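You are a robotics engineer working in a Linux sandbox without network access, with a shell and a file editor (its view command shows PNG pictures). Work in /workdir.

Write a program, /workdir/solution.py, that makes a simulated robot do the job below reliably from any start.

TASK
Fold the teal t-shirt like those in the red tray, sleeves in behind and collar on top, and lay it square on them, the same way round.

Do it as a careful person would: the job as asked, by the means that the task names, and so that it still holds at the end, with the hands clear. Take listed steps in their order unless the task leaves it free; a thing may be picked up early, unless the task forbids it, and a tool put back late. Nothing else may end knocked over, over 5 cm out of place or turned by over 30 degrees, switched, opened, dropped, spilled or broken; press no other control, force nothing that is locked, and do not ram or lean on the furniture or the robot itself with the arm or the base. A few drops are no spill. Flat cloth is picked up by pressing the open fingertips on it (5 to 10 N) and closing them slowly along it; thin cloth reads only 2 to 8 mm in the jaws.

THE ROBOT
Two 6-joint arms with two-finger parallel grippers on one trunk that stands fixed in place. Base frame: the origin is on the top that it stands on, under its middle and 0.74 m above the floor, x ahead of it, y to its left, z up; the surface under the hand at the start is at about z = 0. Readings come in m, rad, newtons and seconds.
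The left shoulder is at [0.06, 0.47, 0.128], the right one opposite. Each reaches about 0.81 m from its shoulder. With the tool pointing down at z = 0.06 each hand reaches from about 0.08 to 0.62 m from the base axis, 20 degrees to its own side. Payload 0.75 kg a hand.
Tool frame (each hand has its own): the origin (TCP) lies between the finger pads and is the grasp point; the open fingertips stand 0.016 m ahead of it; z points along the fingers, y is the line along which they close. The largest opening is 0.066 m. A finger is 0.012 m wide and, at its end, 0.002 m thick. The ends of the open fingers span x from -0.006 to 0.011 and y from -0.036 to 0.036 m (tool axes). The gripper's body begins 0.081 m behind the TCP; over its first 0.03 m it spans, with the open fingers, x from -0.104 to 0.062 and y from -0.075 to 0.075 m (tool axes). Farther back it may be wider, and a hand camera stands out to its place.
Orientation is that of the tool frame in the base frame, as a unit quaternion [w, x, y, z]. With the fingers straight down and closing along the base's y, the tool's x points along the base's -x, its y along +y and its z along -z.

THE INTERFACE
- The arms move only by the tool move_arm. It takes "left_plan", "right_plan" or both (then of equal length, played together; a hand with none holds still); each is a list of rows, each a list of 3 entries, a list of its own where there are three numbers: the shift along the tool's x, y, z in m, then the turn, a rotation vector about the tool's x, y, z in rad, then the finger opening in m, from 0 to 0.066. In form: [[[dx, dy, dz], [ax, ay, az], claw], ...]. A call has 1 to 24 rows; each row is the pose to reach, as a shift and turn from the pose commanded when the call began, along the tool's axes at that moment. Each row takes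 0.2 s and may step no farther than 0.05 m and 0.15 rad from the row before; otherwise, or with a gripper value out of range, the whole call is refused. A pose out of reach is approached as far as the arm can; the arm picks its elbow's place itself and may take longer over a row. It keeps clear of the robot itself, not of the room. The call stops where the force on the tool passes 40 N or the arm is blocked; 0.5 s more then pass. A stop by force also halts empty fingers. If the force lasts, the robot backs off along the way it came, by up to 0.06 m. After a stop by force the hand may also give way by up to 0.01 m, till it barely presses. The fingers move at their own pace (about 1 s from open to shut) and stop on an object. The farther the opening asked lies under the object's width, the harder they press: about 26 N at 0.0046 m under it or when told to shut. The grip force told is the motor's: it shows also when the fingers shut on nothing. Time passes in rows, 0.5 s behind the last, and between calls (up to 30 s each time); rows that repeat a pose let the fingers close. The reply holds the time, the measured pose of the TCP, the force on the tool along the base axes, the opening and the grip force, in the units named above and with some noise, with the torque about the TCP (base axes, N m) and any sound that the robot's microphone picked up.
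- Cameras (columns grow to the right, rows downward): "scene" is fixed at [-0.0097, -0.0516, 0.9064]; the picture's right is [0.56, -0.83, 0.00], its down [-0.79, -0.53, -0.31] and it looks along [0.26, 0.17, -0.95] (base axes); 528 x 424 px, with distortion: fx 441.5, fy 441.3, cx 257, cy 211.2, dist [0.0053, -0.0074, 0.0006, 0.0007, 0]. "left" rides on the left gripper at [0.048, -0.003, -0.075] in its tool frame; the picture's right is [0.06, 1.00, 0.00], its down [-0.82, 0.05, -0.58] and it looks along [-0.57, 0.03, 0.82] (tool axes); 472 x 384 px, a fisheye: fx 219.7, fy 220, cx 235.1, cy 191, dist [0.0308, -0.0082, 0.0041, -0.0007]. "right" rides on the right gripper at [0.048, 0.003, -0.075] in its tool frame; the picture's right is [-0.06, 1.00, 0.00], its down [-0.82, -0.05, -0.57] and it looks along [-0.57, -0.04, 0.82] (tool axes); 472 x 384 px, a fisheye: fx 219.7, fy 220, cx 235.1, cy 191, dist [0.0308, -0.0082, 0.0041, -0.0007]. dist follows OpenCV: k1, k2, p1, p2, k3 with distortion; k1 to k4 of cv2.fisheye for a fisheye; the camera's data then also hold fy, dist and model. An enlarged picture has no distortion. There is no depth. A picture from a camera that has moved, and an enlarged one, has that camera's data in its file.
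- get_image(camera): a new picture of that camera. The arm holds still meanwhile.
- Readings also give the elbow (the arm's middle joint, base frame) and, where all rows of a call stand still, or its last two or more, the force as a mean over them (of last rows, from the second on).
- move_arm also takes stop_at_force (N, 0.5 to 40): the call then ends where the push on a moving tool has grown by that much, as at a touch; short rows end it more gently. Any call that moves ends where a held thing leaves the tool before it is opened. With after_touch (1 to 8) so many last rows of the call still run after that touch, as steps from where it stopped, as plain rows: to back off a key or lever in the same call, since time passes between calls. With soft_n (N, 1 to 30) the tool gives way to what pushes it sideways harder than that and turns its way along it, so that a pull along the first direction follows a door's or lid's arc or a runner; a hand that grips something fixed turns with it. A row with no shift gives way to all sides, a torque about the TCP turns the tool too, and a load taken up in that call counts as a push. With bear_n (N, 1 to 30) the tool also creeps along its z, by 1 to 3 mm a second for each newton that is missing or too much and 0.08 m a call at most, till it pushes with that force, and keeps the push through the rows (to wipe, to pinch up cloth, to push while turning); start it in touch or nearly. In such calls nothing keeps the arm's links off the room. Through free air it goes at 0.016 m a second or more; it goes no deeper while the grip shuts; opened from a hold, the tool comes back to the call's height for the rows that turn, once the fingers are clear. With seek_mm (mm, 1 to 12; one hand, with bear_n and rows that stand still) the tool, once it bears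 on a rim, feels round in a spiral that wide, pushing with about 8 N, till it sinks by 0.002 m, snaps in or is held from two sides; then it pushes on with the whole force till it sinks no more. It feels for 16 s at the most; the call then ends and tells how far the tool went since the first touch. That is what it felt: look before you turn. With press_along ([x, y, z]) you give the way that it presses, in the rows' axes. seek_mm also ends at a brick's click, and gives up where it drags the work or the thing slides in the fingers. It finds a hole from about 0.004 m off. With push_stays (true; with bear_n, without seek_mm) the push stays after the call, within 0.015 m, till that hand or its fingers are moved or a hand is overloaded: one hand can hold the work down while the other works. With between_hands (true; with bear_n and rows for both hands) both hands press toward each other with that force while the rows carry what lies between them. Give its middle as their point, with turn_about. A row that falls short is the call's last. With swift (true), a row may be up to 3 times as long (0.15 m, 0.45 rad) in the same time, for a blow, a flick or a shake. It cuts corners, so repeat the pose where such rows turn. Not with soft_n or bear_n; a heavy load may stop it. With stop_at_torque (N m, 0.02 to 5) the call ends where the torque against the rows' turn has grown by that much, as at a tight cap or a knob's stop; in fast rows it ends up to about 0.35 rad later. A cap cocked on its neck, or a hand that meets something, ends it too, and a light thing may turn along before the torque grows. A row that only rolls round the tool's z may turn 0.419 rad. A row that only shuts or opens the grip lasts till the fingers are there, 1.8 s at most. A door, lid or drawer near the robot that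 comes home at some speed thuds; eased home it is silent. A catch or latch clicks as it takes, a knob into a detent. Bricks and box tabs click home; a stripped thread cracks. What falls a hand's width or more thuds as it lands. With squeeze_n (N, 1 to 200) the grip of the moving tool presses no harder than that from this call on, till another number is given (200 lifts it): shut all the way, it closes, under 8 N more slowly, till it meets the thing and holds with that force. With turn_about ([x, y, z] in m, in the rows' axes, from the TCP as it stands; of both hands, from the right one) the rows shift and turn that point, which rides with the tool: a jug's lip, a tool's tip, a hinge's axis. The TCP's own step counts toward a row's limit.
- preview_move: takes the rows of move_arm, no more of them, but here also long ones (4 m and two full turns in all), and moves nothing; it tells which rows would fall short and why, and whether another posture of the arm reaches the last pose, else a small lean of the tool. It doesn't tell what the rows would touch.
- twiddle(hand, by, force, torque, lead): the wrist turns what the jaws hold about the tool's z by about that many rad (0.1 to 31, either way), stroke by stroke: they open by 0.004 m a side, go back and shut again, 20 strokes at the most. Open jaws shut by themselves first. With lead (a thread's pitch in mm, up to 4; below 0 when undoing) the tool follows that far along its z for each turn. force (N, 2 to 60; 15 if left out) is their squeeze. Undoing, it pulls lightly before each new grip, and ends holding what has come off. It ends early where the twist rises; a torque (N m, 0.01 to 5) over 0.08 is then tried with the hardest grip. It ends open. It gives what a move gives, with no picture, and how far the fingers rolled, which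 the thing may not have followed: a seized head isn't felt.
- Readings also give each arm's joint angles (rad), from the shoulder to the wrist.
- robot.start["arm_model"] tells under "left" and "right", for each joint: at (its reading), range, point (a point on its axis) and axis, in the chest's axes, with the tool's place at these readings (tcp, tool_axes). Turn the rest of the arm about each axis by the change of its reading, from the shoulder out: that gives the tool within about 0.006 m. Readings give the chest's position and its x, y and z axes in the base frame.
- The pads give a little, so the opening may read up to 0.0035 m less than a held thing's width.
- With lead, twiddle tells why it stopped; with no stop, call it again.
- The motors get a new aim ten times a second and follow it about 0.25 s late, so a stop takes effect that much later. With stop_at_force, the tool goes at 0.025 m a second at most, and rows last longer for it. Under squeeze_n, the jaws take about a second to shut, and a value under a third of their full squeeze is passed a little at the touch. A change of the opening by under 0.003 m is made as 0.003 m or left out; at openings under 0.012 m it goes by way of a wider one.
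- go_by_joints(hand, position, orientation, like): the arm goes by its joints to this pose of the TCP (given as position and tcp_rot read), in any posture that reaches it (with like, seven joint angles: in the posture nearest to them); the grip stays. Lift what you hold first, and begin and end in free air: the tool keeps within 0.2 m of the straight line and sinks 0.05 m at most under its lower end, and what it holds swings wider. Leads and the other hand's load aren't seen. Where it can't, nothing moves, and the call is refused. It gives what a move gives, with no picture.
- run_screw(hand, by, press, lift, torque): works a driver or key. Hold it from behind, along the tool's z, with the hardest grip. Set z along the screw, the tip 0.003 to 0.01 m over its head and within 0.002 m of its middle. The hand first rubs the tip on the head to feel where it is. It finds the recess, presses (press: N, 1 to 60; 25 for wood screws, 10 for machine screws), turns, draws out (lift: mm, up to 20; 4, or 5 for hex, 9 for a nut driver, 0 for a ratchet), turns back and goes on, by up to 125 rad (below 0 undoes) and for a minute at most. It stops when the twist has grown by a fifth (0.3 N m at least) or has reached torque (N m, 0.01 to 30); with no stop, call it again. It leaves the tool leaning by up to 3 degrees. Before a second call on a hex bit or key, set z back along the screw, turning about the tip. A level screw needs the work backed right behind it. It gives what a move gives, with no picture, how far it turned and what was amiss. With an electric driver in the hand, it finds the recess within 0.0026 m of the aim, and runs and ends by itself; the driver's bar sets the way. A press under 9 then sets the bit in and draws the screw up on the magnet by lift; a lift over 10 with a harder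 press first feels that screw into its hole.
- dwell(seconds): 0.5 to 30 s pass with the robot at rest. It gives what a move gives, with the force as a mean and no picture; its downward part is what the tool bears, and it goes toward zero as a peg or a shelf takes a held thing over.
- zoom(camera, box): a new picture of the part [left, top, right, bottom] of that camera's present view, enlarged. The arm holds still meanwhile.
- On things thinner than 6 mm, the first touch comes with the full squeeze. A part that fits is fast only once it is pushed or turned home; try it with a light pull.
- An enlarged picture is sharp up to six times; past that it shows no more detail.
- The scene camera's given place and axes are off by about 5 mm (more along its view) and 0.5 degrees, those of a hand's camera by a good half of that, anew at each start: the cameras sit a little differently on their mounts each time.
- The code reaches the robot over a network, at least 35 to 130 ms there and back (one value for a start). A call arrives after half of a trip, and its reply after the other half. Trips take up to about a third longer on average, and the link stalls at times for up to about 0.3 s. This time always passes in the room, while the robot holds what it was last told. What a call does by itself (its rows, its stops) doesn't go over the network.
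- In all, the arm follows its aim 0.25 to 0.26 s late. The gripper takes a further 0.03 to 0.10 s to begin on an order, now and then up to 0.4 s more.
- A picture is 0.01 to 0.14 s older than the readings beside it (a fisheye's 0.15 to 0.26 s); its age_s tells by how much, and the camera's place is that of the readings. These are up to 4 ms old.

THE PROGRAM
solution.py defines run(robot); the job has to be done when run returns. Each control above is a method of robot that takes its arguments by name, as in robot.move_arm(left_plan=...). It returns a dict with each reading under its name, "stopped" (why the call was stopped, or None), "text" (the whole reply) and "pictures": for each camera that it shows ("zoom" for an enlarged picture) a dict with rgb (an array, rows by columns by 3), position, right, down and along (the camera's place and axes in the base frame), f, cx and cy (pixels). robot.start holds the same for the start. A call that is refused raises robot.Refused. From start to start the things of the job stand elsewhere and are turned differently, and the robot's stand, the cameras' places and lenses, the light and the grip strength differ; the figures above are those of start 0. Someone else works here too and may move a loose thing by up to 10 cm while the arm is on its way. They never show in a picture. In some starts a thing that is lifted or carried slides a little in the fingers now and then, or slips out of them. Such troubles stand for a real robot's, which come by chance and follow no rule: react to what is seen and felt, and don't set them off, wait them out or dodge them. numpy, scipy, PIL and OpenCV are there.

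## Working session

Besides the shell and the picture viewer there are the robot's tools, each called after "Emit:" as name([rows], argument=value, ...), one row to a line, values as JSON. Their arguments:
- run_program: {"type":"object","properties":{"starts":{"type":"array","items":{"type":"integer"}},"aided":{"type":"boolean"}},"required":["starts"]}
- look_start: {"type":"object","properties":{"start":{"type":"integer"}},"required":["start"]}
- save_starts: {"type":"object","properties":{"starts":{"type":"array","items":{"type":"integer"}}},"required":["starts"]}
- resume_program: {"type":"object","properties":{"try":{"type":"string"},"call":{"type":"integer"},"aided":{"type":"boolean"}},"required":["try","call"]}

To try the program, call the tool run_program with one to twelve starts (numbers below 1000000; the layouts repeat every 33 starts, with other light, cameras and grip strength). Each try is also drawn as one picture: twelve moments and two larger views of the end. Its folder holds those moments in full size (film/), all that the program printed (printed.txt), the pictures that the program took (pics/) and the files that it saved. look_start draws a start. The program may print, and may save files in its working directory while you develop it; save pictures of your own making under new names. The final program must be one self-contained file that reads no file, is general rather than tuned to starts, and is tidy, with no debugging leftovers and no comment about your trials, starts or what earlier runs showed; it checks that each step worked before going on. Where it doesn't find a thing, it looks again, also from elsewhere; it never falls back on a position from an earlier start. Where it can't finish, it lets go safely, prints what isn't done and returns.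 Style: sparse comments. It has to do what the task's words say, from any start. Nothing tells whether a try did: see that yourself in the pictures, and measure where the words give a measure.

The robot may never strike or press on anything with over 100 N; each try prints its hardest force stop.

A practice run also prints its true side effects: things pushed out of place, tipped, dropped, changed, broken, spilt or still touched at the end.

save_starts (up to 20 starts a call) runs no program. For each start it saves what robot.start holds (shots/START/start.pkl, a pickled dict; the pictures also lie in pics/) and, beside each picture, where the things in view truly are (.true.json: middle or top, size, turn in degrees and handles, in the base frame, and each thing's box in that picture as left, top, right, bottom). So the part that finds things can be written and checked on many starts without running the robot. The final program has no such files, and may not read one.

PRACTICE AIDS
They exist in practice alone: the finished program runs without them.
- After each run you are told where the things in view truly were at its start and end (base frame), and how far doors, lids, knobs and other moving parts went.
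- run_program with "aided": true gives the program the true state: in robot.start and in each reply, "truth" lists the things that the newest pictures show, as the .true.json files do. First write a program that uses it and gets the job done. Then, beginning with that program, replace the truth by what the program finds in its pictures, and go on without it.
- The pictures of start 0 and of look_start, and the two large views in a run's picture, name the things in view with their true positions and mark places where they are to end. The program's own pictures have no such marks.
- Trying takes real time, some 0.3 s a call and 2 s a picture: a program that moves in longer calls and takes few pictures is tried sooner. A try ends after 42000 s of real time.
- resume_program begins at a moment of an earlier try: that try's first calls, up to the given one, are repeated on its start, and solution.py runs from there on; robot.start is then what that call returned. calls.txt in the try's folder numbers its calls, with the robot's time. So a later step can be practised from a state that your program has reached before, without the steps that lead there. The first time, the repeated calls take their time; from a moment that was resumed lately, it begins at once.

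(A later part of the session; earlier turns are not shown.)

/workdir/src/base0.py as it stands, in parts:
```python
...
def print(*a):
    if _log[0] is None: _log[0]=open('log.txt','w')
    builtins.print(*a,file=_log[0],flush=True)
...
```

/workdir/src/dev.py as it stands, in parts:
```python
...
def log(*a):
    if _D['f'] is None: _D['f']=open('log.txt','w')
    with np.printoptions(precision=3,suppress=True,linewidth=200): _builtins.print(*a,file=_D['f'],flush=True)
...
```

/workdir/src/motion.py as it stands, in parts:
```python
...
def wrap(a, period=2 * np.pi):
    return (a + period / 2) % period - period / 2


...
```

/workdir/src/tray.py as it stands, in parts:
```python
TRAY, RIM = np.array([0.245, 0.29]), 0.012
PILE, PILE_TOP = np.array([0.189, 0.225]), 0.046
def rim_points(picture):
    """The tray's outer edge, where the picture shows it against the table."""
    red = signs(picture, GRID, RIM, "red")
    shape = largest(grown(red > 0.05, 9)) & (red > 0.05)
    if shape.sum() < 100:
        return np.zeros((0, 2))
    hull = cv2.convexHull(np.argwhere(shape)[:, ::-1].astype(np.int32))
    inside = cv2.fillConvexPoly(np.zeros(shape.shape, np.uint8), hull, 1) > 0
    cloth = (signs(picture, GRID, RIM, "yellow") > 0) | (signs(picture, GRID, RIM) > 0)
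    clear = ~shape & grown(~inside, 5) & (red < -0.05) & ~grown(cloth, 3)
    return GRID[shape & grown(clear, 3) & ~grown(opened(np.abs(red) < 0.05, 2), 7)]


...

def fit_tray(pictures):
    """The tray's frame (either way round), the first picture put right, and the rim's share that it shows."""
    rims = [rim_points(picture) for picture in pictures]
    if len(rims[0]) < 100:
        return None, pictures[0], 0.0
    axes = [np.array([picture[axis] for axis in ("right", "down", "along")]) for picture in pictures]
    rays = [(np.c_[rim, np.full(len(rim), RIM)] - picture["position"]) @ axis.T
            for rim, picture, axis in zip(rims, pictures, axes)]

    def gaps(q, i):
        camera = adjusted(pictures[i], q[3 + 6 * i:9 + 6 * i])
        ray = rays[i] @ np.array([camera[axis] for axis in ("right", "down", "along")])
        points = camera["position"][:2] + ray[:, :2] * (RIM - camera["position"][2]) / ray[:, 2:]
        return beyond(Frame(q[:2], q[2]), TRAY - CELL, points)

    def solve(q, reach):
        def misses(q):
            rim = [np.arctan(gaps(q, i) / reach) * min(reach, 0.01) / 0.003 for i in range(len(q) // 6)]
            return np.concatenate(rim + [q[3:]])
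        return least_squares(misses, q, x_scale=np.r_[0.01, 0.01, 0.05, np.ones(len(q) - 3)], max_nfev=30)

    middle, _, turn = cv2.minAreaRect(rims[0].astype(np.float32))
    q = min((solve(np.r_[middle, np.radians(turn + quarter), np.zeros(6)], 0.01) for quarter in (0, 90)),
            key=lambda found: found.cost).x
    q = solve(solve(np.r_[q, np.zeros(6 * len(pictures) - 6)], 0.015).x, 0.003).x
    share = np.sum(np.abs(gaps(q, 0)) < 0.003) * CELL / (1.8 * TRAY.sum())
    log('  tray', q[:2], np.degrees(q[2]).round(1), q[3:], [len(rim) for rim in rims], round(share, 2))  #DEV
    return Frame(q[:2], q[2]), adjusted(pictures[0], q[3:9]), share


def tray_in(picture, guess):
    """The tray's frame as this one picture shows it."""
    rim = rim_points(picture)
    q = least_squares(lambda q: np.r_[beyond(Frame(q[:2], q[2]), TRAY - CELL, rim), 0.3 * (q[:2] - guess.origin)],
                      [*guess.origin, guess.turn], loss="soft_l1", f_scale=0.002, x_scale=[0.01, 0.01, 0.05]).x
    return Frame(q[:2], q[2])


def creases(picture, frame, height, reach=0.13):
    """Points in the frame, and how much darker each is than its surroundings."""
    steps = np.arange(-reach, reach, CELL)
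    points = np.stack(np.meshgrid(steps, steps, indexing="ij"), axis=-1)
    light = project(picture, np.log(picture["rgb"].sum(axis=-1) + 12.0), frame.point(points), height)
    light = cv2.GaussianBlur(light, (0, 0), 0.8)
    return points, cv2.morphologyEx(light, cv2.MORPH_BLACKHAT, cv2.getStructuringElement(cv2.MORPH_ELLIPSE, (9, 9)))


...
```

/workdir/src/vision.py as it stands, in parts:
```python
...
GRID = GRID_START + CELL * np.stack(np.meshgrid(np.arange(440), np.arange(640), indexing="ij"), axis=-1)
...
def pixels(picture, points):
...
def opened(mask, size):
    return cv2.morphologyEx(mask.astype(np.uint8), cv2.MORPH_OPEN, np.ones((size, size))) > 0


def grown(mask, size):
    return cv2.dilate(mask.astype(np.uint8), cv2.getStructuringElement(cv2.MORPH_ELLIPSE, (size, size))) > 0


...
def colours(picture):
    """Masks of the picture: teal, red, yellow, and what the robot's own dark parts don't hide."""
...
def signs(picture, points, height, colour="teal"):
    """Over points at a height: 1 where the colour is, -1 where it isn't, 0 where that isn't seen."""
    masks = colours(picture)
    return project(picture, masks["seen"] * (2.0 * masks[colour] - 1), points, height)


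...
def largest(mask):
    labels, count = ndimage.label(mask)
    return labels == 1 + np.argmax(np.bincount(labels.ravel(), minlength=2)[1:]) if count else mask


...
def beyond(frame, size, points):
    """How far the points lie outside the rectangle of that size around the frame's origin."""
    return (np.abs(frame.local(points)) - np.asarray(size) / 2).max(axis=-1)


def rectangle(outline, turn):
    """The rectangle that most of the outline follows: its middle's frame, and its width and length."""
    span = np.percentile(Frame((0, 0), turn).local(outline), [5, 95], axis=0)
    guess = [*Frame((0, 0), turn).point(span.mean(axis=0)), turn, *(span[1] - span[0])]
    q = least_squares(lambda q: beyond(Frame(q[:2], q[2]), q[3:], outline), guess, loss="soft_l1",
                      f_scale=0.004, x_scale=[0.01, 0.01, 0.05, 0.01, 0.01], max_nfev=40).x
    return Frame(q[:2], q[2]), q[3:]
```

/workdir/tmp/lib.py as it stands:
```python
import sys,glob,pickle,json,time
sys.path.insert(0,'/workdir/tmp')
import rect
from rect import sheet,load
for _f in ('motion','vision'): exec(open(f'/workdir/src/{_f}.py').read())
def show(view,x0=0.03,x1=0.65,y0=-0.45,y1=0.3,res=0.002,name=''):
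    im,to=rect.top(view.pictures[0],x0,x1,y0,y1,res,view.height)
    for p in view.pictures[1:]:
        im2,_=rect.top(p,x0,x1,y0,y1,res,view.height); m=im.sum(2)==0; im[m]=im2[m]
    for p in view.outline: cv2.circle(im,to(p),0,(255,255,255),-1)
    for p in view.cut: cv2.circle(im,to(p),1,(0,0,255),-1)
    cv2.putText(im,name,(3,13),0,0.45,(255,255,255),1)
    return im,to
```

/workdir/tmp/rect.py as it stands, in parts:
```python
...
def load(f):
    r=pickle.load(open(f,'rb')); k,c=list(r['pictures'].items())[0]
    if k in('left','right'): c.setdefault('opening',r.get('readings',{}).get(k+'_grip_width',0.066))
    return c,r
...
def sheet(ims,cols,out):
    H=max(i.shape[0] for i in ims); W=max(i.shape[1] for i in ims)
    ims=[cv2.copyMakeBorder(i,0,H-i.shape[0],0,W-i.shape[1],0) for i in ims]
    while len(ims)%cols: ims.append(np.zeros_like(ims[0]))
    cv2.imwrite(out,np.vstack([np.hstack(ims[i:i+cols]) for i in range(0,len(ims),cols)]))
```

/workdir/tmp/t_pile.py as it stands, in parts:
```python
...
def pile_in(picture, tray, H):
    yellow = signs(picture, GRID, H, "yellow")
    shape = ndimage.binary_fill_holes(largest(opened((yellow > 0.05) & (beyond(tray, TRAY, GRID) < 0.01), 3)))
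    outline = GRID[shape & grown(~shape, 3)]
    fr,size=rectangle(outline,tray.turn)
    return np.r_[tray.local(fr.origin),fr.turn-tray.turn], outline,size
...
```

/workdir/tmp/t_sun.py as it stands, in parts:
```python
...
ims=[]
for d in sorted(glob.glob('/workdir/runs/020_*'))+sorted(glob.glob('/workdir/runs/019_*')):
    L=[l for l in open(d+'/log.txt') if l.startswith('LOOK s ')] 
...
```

View /workdir/tmp/v.png

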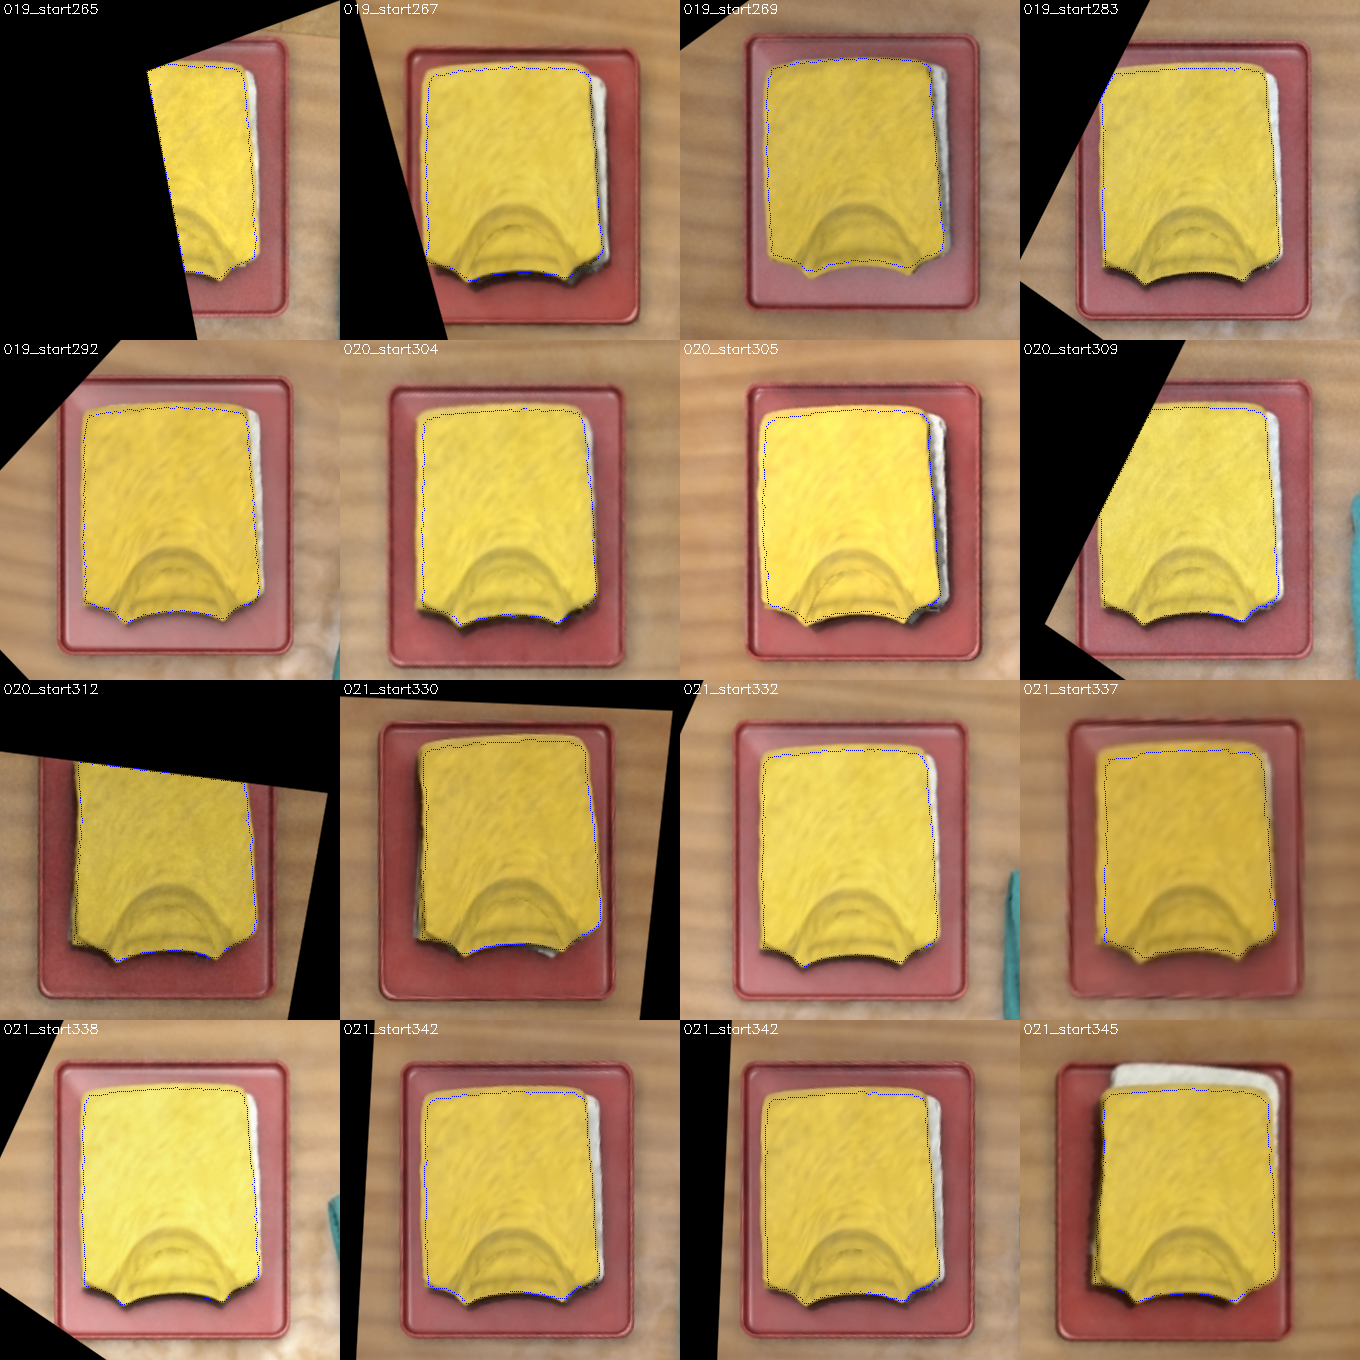

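```bash
cd /workdir && for s in 345 330; do echo == $s; grep -v TEXT runs/021_start$s/log.txt | cut -c1-170 | sed -n 7,24p;  grep -v TEXT runs/021_start$s/log.txt | cut -c1-170 | tail -n 24 | head -20; done
```

```text
== 345
  pic2 call6 right
  tray [ 0.182 -0.207] 11.1 [ 0.002 -0.143 -0.933 -0.     0.677 -0.806  1.304 -0.43   0.02   0.001 -0.678  0.001] [446, 455] 0.92
  TRAY err [-0.32   9.819] 0.1 [0.182, -0.217, 0.007] -79.0
  mv7 t=9.4 w=28 n=7  | r [0.333, -0.252, 0.106] e[-3, 2, 0] r1 F[1, 2, 1] g31.9/0
  pic3 call8 right
  rim [-0.08   0.142] [ 0.36 -0.26] 0.3 39 -0.007883228197485381
  mv9 t=11.0 w=35 n=4  | r [0.334, -0.259, 0.02] e[3, -3, 4] r1 F[0, -4, 20] g32.5/1
  mv10 t=11.8 w=40 n=1  | r [0.333, -0.258, 0.02] e[0, 0, -1] r0 F[0, 0, 10] g32.2/0
  mv11 t=13.3 w=49 n=1  | r [0.334, -0.259, 0.02] e[0, -1, -1] r1 F[0, -1, 8] g3.8/22
  mv12 t=15.7 w=67 n=8  | r [0.511, -0.257, 0.02] e[-5, 5, -2] r1 F[-6, -1, 9] g3.8/23
  mv13 t=17.5 w=78 n=1  | r [0.511, -0.258, 0.02] e[-5, 5, -2] r1 F[-2, -1, 0] g17.7/0
  mv14 t=18.5 w=81 n=2  | r [0.513, -0.264, 0.04] e[-4, -2, -22] r3 F[1, 0, -3] g17.7/0
  mv15 t=22.3 w=94 n=16  | r [0.252, -0.52, 0.197] e[2, 0, -3] r1 F[4, 0, 2] g17.7/0
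  mv16 t=23.1 w=97 n=0  | r [0.251, -0.52, 0.197] e[1, 0, -3] r1 F[3, -1, 0] g17.7/0
  pic4 call17 scene
  mv18 t=25.2 w=105 n=7  | r [0.343, -0.273, 0.348] e[0, -1, -2] r1 F[-3, -2, -4] g66.1/0
  pic5 call19 right
  tray [ 0.354 -0.248] 26.2 [ 0.028  0.043 -0.945 -0.101  0.086 -0.877  0.981 -0.439  0.224  0.101 -0.087  0.339] [405, 424] 0.82
  mv272 t=392.5 w=5428 n=7  | r [0.344, -0.272, 0.347] e[1, 0, -3] r1 F[-3, -3, -3] g66.1/0
  pic74 call273 right
  tray [ 0.346 -0.294] 23.3 [-0.017  0.079 -0.976 -0.044 -0.073 -0.083  0.522 -0.094  0.253  0.044  0.073  0.462] [122, 320] 0.23
  TRAY err [-0.904  6.53 ] 0.3 [0.347, -0.301, 0.007] -67.0
  mv274 t=396.4 w=5440 n=14  | r [0.508, -0.315, 0.106] e[-2, 0, 0] r1 F[1, 0, 2] g31.9/0
  pic75 call275 right
  rim [-0.08   0.142] [ 0.188 -0.194] -0.29 35 0.000693422330367649
  mv276 t=397.9 w=5458 n=4  | r [0.51, -0.316, 0.02] e[0, -1, 4] r0 F[2, 1, 11] g31.9/0
  mv277 t=398.7 w=5481 n=1  | r [0.51, -0.316, 0.02] e[0, 0, -1] r0 F[2, 1, 5] g31.3/0
  mv278 t=399.9 w=5509 n=1  | r [0.509, -0.316, 0.021] e[-1, -1, -1] r1 F[0, -1, 5] g3.8/23
  mv279 t=402.1 w=5550 n=8  | r [0.344, -0.263, 0.02] e[4, -3, -2] r0 F[6, 1, 6] g3.8/23
  mv280 t=403.9 w=5572 n=1  | r [0.344, -0.263, 0.02] e[5, -4, -1] r0 F[2, 1, 0] g17.7/0
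  mv281 t=404.9 w=5592 n=2  | r [0.336, -0.265, 0.049] e[-4, -6, -13] r2 F[1, 0, -3] g17.7/0
  mv282 t=407.9 w=5611 n=12  | r [0.251, -0.519, 0.191] e[1, 1, -9] r1 F[0, 0, -2] g17.7/0
  mv283 t=408.6 w=5612 n=0  | r [0.249, -0.519, 0.193] e[-1, 1, -7] r1 F[1, 1, -2] g17.7/0
  pic76 call284 scene
  mv285 t=411.1 w=5620 n=8  | r [0.181, -0.208, 0.344] e[-1, -1, -6] r1 F[-1, -2, -4] g65.8/0
  pic77 call286 right
  tray [ 0.193 -0.186] 5.3 [ 0.266 -0.1   -0.955  0.026  0.129 -0.468  1.208 -0.343  0.12  -0.026 -0.129 -0.115] [161, 443] 0.33
  TRAY err [-0.693 12.122] 0.3 [0.194, -0.198, 0.007] -85.0
== 330
  pic2 call6 right
  tray [ 0.154 -0.227] 171.9 [-0.808 -0.699 -0.734  0.415 -0.032 -1.112  0.333  0.735 -0.17  -0.414  0.032 -0.439] [455, 338] 0.93
  TRAY err [-5.895  7.436] -0.1 [0.16, -0.234, 0.007] -98.0
  mv7 t=9.5 w=30 n=7  | r [0.283, -0.322, 0.106] e[-1, 0, 0] r1 F[0, 0, 2] g32.0/0
  pic3 call8 right
  rim [-0.08   0.142] [ 0.36 -0.26] -0.3 38 -0.0009112195612219071
  mv9 t=11.0 w=38 n=4  | r [0.284, -0.323, 0.02] e[1, -1, 4] r0 F[-3, -5, 25] g32.6/2
  mv10 t=11.8 w=43 n=1  | r [0.284, -0.323, 0.02] e[0, 0, -1] r0 F[-1, -1, 13] g32.3/1
  mv11 t=12.9 w=49 n=1  | r [0.285, -0.323, 0.02] e[1, 0, -1] r1 F[3, 1, 8] g3.8/27
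  mv12 t=15.1 w=62 n=8  | r [0.449, -0.386, 0.02] e[-6, 4, -2] r2 F[-6, -1, 7] g3.8/27
  mv13 t=16.0 w=67 n=1  | r [0.452, -0.389, 0.02] e[-4, 1, -2] r1 F[-3, -1, 4] g17.6/0
  mv14 t=17.0 w=71 n=2  | r [0.449, -0.389, 0.047] e[-6, 0, -15] r2 F[1, 0, -3] g17.9/0
  mv15 t=19.6 w=79 n=10  | r [0.253, -0.52, 0.197] e[3, 0, -3] r1 F[4, -1, 1] g17.9/0
  mv16 t=20.3 w=82 n=0  | r [0.252, -0.52, 0.197] e[2, 0, -3] r1 F[4, -1, 0] g17.9/0
  pic4 call17 scene
  mv18 t=22.4 w=90 n=7  | r [0.341, -0.272, 0.344] e[-2, 0, -6] r1 F[-3, -1, -3] g65.9/0
  pic5 call19 right
  tray [ 0.338 -0.257] 159.1 [-0.999 -0.02  -0.534 -0.017 -0.067 -1.51   0.6    0.534  0.141  0.017  0.067 -0.29 ] [427, 307] 0.87
  mv283 t=389.0 w=5264 n=7  | r [0.343, -0.274, 0.344] e[0, -2, -6] r1 F[-3, -3, -4] g65.6/0
  pic76 call284 right
  tray [ 0.352 -0.252] 174.6 [-1.156  0.048 -0.542  0.034 -0.335 -1.465  0.247  0.482  0.226 -0.034  0.335 -0.373] [361, 335] 0.74
  TRAY err [-1.965  7.274] -0.4 [0.354, -0.259, 0.007] -95.0
  mv285 t=391.5 w=5273 n=8  | r [0.485, -0.341, 0.104] e[-2, 0, -2] r0 F[1, 0, 3] g32.6/0
  pic77 call286 right
  rim [-0.08   0.142] [ 0.16  -0.213] -0.06 39 -0.00046782451385110613
  mv287 t=393.0 w=5290 n=4  | r [0.484, -0.341, 0.02] e[-2, -1, 4] r0 F[-5, -2, 19] g33.6/3
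  mv288 t=393.8 w=5307 n=1  | r [0.484, -0.341, 0.02] e[0, 0, -1] r0 F[2, 0, 12] g33.0/1
  mv289 t=395.0 w=5337 n=1  | r [0.485, -0.342, 0.02] e[1, -1, -1] r1 F[1, 0, 8] g3.8/27
  mv290 t=397.3 w=5378 n=9  | r [0.292, -0.312, 0.02] e[4, -2, -2] r1 F[7, 0, 7] g3.8/27
  mv291 t=398.3 w=5395 n=1  | r [0.291, -0.312, 0.02] e[3, -2, -2] r1 F[3, -1, 3] g17.3/0
  mv292 t=399.2 w=5413 n=2  | r [0.284, -0.313, 0.053] e[-4, -3, -9] r2 F[0, -1, -4] g17.9/0
  mv293 t=402.2 w=5421 n=12  | r [0.247, -0.519, 0.194] e[-3, 1, -6] r1 F[0, 0, -3] g17.9/0
  mv294 t=403.0 w=5423 n=0  | r [0.248, -0.52, 0.195] e[-2, 0, -5] r1 F[0, 0, -2] g17.9/0
  pic78 call295 scene
  mv296 t=405.5 w=5431 n=9  | r [0.155, -0.227, 0.345] e[0, -1, -5] r1 F[-2, -3, -2] g65.6/0
  pic79 call297 right
  tray [ 0.15  -0.219] 172.1 [-0.807 -0.712 -0.598  0.435 -0.033 -0.94   0.166  0.733 -0.207 -0.434  0.033 -0.396] [384, 347] 0.77
  TRAY err [-5.872  5.844] 0.1 [0.156, -0.225, 0.007] -98.0
```

```bash
cd /workdir && cat > tmp/t_rim2.py <<'EOF'
exec(open('/workdir/tmp/lib.py').read()); log=print
exec(open('/workdir/src/tray.py').read())
ims=[]
for f in ['021_start345/r074_right.pkl','021_start345/r077_right.pkl','021_start337/r079_right.pkl']:
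    c,r=load('/workdir/runs/'+f); c=dict(c); c.pop('masks',None)
    im=c['rgb'][...,::-1].copy(); ims.append(im.copy())
    m=colours(c); im[m['red']]=(0,0,255); im[~m['seen']]//=3
    rim=rim_points(c); u,v=pixels(c,np.c_[rim,np.full(len(rim),RIM)])
    for a,b in zip(u,v): cv2.circle(im,(int(a),int(b)),1,(0,255,0),-1)
    ims.append(im)
sheet(ims,2,'/workdir/tmp/v.png')
EOF
rm -f tmp/v.png; python3 tmp/t_rim2.py; grep -h '  tray ' runs/02[01]_*/log.txt | awk '{print $NF}' | sort -n | head -20 | tr '\n' ' '
```

```text
0.23 0.29 0.33 0.34 0.34 0.34 0.34 0.36 0.36 0.38 0.38 0.38 0.39 0.39 0.42 0.42 0.42 0.42 0.43 0.46 
```

View /workdir/tmp/v.png

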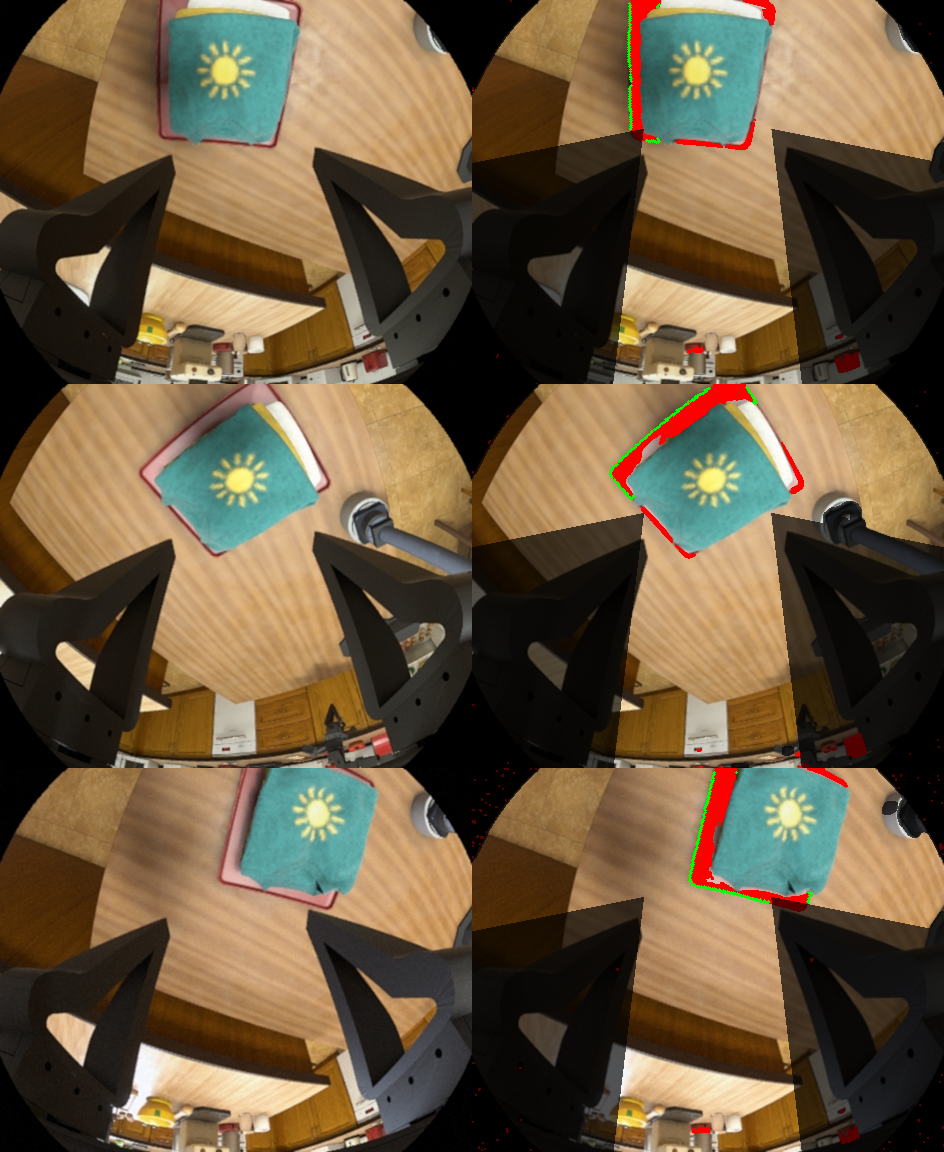

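```bash
cd /workdir && cat > tmp/t_rim3.py <<'EOF'
exec(open('/workdir/tmp/lib.py').read()); log=lambda *a:None
src=open('/workdir/src/tray.py').read()
import re
VAR={'old':src,
 'g41':src.replace('shape = largest(grown(red > 0.05, 9)) & (red > 0.05)','shape = largest(grown(opened(red > 0.05, 2), 45)) & (red > 0.05)')}
NS={}
for k,s in VAR.items():
    NS[k]=dict(globals()); exec(s,NS[k])
R={k:[] for k in VAR}
for d in sorted(glob.glob('/workdir/runs/021_*'))+sorted(glob.glob('/workdir/runs/019_*'))[:8]:
    L=open(d+'/log.txt').read().split('\n'); sc=None
    for i,l in enumerate(L):
        m=re.match(r'  pic(\d+) call\d+ (scene|left|right)$',l)
        if not m: continue
        f=f'{d}/r{int(m[1]):03d}_{m[2]}.pkl'
        if m[2]=='scene': sc=f; continue
        if not L[i+1].startswith('  tray'): continue
        h,r=load(f); s,r2=load(sc); T=r.get('truth') or []
        tr=([t for t in T if 'tray' in t['name']]+[None])[0]
        if not tr: continue
        h=dict(h); s=dict(s); h.pop('masks',0); s.pop('masks',0); out=f[14:]; sh=[]
        for k in VAR:
            fr,_,share=NS[k]['fit_tray']([h,s])
            e=np.r_[1000*(fr.origin-tr['centre'][:2]),np.degrees(wrap(fr.turn-np.radians(tr['yaw']+90),np.pi)),share] if fr else np.full(4,np.nan)
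            R[k].append(e); out+=f' | {k} {e.round(2)}'; sh.append(share)
        if min(sh)<.5 or abs(sh[0]-sh[1])>.1: print(out)
for k in R: print(k,np.nanmean(R[k],0).round(2),np.nanstd(R[k],0).round(2),np.nanmin(R[k],0).round(2),np.nanmax(R[k],0).round(2))
EOF
time python3 tmp/t_rim3.py
```

```text
021_start330/r070_right.pkl | old [-4.27  9.55 -0.21  0.48] | g41 [-4.27  9.55 -0.21  0.48]
021_start337/r070_right.pkl | old [-3.19  5.26 -0.58  0.59] | g41 [-4.33  7.63 -0.56  0.86]
021_start337/r073_right.pkl | old [-8.78  8.63 -0.48  0.57] | g41 [-8.64  8.41 -0.48  0.74]
021_start337/r076_right.pkl | old [-2.03 12.11  0.19  0.43] | g41 [-2.41 11.88  0.18  0.61]
021_start337/r079_right.pkl | old [-3.72  4.23 -0.72  0.38] | g41 [-3.72  4.23 -0.72  0.38]
021_start337/r080_right.pkl | old [-4.04  3.39 -0.73  0.48] | g41 [-2.62  2.84 -0.73  0.65]
021_start345/r068_right.pkl | old [1.33 4.29 0.56 0.46] | g41 [1.6  4.59 0.58 0.7 ]
021_start345/r071_right.pkl | old [-2.92  5.71  0.71  0.34] | g41 [-1.51  1.83  0.85  0.73]
021_start345/r074_right.pkl | old [-0.9   6.53  0.32  0.23] | g41 [-11.17  -0.49 -89.25   0.34]
021_start345/r077_right.pkl | old [-0.69 12.12  0.27  0.33] | g41 [ 0.06 10.84  0.27  0.59]
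019_start265/r059_left.pkl | old [-7.69 -5.64 -0.02  0.65] | g41 [-4.77 -8.14 -0.08  0.8 ]
019_start265/r063_left.pkl | old [-6.79 -5.48 -0.01  0.66] | g41 [-4.75 -7.98 -0.05  0.81]
019_start265/r066_left.pkl | old [-3.18 -1.55  0.3   0.67] | g41 [-0.17 -3.88  0.25  0.83]
019_start269/r061_left.pkl | old [ 1.52 -4.47 -0.06  0.65] | g41 [ 2.81 -4.11 -0.08  0.77]
019_start283/r063_left.pkl | old [-10.88   1.16   0.13   0.55] | g41 [-9.96  0.59  0.11  0.72]
old [-2.03  2.43 -0.08  0.79] [4.18 5.51 0.44 0.17] [-12.24 -10.43  -1.4    0.23] [ 6.88 12.14  0.83  0.99]
g41 [-1.88  2.22 -0.97  0.82] [4.41 5.57 8.79 0.14] [-12.24 -10.43 -89.25   0.34] [ 8.14 12.14  0.85  0.99]
real	1m12.060s
user	1m13.797s
sys	0m13.020s
```

```bash
cd /workdir && python3 - <<'EOF'
p='src/tray.py'; s=open(p).read()
s=s.replace('shape = largest(grown(red > 0.05, 9)) & (red > 0.05)','shape = largest(grown(opened(red > 0.05, 2), 45)) & (red > 0.05)')
old=s[s.index("    q = min((solve(np.r_[middle"):s.index("    share = np.sum(")]
new='''    firsts = [solve(np.r_[middle, np.radians(turn + quarter), np.zeros(6)], 0.01).x for quarter in (0, 90)]
    q = solve(min((solve(np.r_[q, np.zeros(6)], 0.015) for q in firsts), key=lambda found: found.cost).x, 0.003).x
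'''
s=s.replace(old,new)
s=s.replace('''def creases(''','''def pile_in(picture, guess):
    """The frame of the pile's top shirt, or that of the tray if the picture doesn't show all of that shirt."""
    tray = tray_in(picture, guess)
    yellow = (signs(picture, GRID, PILE_TOP - 0.004, "yellow") > 0.05) & (beyond(tray, TRAY, GRID) < 0.01)
    shape = ndimage.binary_fill_holes(largest(opened(yellow, 3)))
    if not shape.any():
        return tray
    top, size = rectangle(GRID[shape & grown(~shape, 3)], tray.turn)
    return top if np.abs(size + 0.02 - PILE).max() < 0.013 else tray


def creases(''')
open(p,'w').write(s)
EOF
sed -i "s/^VAR={'old':src,/VAR={'new':src}/; /^ 'g41'/d; s/ or abs(sh\[0\]-sh\[1\])>.1//" tmp/t_rim3.py; sed -i "s#sorted(glob.glob('/workdir/runs/021_\*'))+#sorted(glob.glob('/workdir/runs/02[01]_*'))+#" tmp/t_rim3.py; time python3 tmp/t_rim3.py; ls shots | wc -l; ls tmp/*.py | tr '\n' ' '
```

```text
020_start305/r132_left.pkl | new [  1.48 -16.73   0.27   0.47]
020_start305/r135_left.pkl | new [ -7.72 -18.76   0.15   0.46]
020_start312/r118_right.pkl | new [-0.85 -2.2  -0.68  0.49]
020_start312/r121_right.pkl | new [-4.99 -9.94 -1.52  0.38]
020_start312/r124_right.pkl | new [-8.93 -6.48 -1.53  0.42]
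020_start312/r126_right.pkl | new [-3.76 -7.95 -1.53  0.43]
020_start312/r128_right.pkl | new [-7.68 -8.9  -1.52  0.39]
020_start312/r130_left.pkl | new [-11.25   1.04  -1.75   0.46]
021_start330/r070_right.pkl | new [-4.27  9.55 -0.21  0.48]
021_start337/r079_right.pkl | new [-3.72  4.23 -0.72  0.38]
021_start345/r074_right.pkl | new [-31.26  78.13 -88.96   0.25]
new [-3.08  2.72 -0.69  0.83] [4.92 8.74 6.67 0.15] [-31.26 -18.76 -88.96   0.25] [ 8.14 78.13  0.85  0.99]
33
tmp/a.py tmp/fake.py tmp/judge.py tmp/lib.py tmp/mont.py tmp/mt.py tmp/park.py tmp/pile.py tmp/pk.py tmp/rect.py tmp/sh.py tmp/stiff.py tmp/t1.py tmp/t2.py tmp/t3.py tmp/t4.py tmp/t_edge.py tmp/t_flat.py tmp/t_fov.py tmp/t_pile.py tmp/t_plate.py tmp/t_rim.py tmp/t_rim2.py tmp/t_rim3.py tmp/t_side.py tmp/t_steer.py tmp/t_sun.py 
real	1m16.830s
user	1m38.034s
sys	0m11.050s
```

```bash
cd /workdir && python3 - <<'EOF'
p='src/tray.py'; s=open(p).read()
old=s[s.index("    middle, _, turn = cv2.minAreaRect"):s.index("    share = np.sum(")]
new='''    boxes = [cv2.minAreaRect(rim.astype(np.float32)) for rim in rims if len(rim) >= 100]
    guesses = [np.r_[middle, np.radians(turn + quarter), np.zeros(6)] for middle, _, turn in boxes for quarter in (0, 90)]
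    fits = [solve(np.r_[solve(q, 0.01).x, np.zeros(6)], 0.015) for q in guesses]
    q = solve(min(fits, key=lambda found: found.cost).x, 0.003).x
'''
s=s.replace(old,new)
open(p,'w').write(s)
EOF
sed -i 's/if min(sh)<.5/if min(sh)<.5 or abs(e[2])>2 or np.abs(e[:2]).max()>14/' tmp/t_rim3.py; time python3 tmp/t_rim3.py
```

```text
020_start305/r132_left.pkl | new [  1.48 -16.73   0.27   0.47]
020_start305/r135_left.pkl | new [ -7.72 -18.76   0.15   0.46]
020_start312/r118_right.pkl | new [-0.85 -2.2  -0.68  0.49]
020_start312/r121_right.pkl | new [-4.99 -9.94 -1.52  0.38]
020_start312/r124_right.pkl | new [-8.93 -6.48 -1.53  0.42]
020_start312/r126_right.pkl | new [-3.76 -7.95 -1.53  0.43]
020_start312/r128_right.pkl | new [-7.68 -8.9  -1.52  0.39]
020_start312/r130_left.pkl | new [-11.25   1.04  -1.75   0.46]
021_start330/r070_right.pkl | new [-4.27  9.55 -0.21  0.48]
021_start337/r079_right.pkl | new [-3.72  4.23 -0.72  0.38]
021_start345/r074_right.pkl | new [6.79 5.32 0.2  0.42]
new [-2.86  2.31 -0.19  0.83] [4.5  6.64 0.52 0.15] [-12.24 -18.76  -1.75   0.38] [ 8.14 12.14  0.85  0.99]
real	1m38.053s
user	2m27.904s
sys	0m10.319s
```

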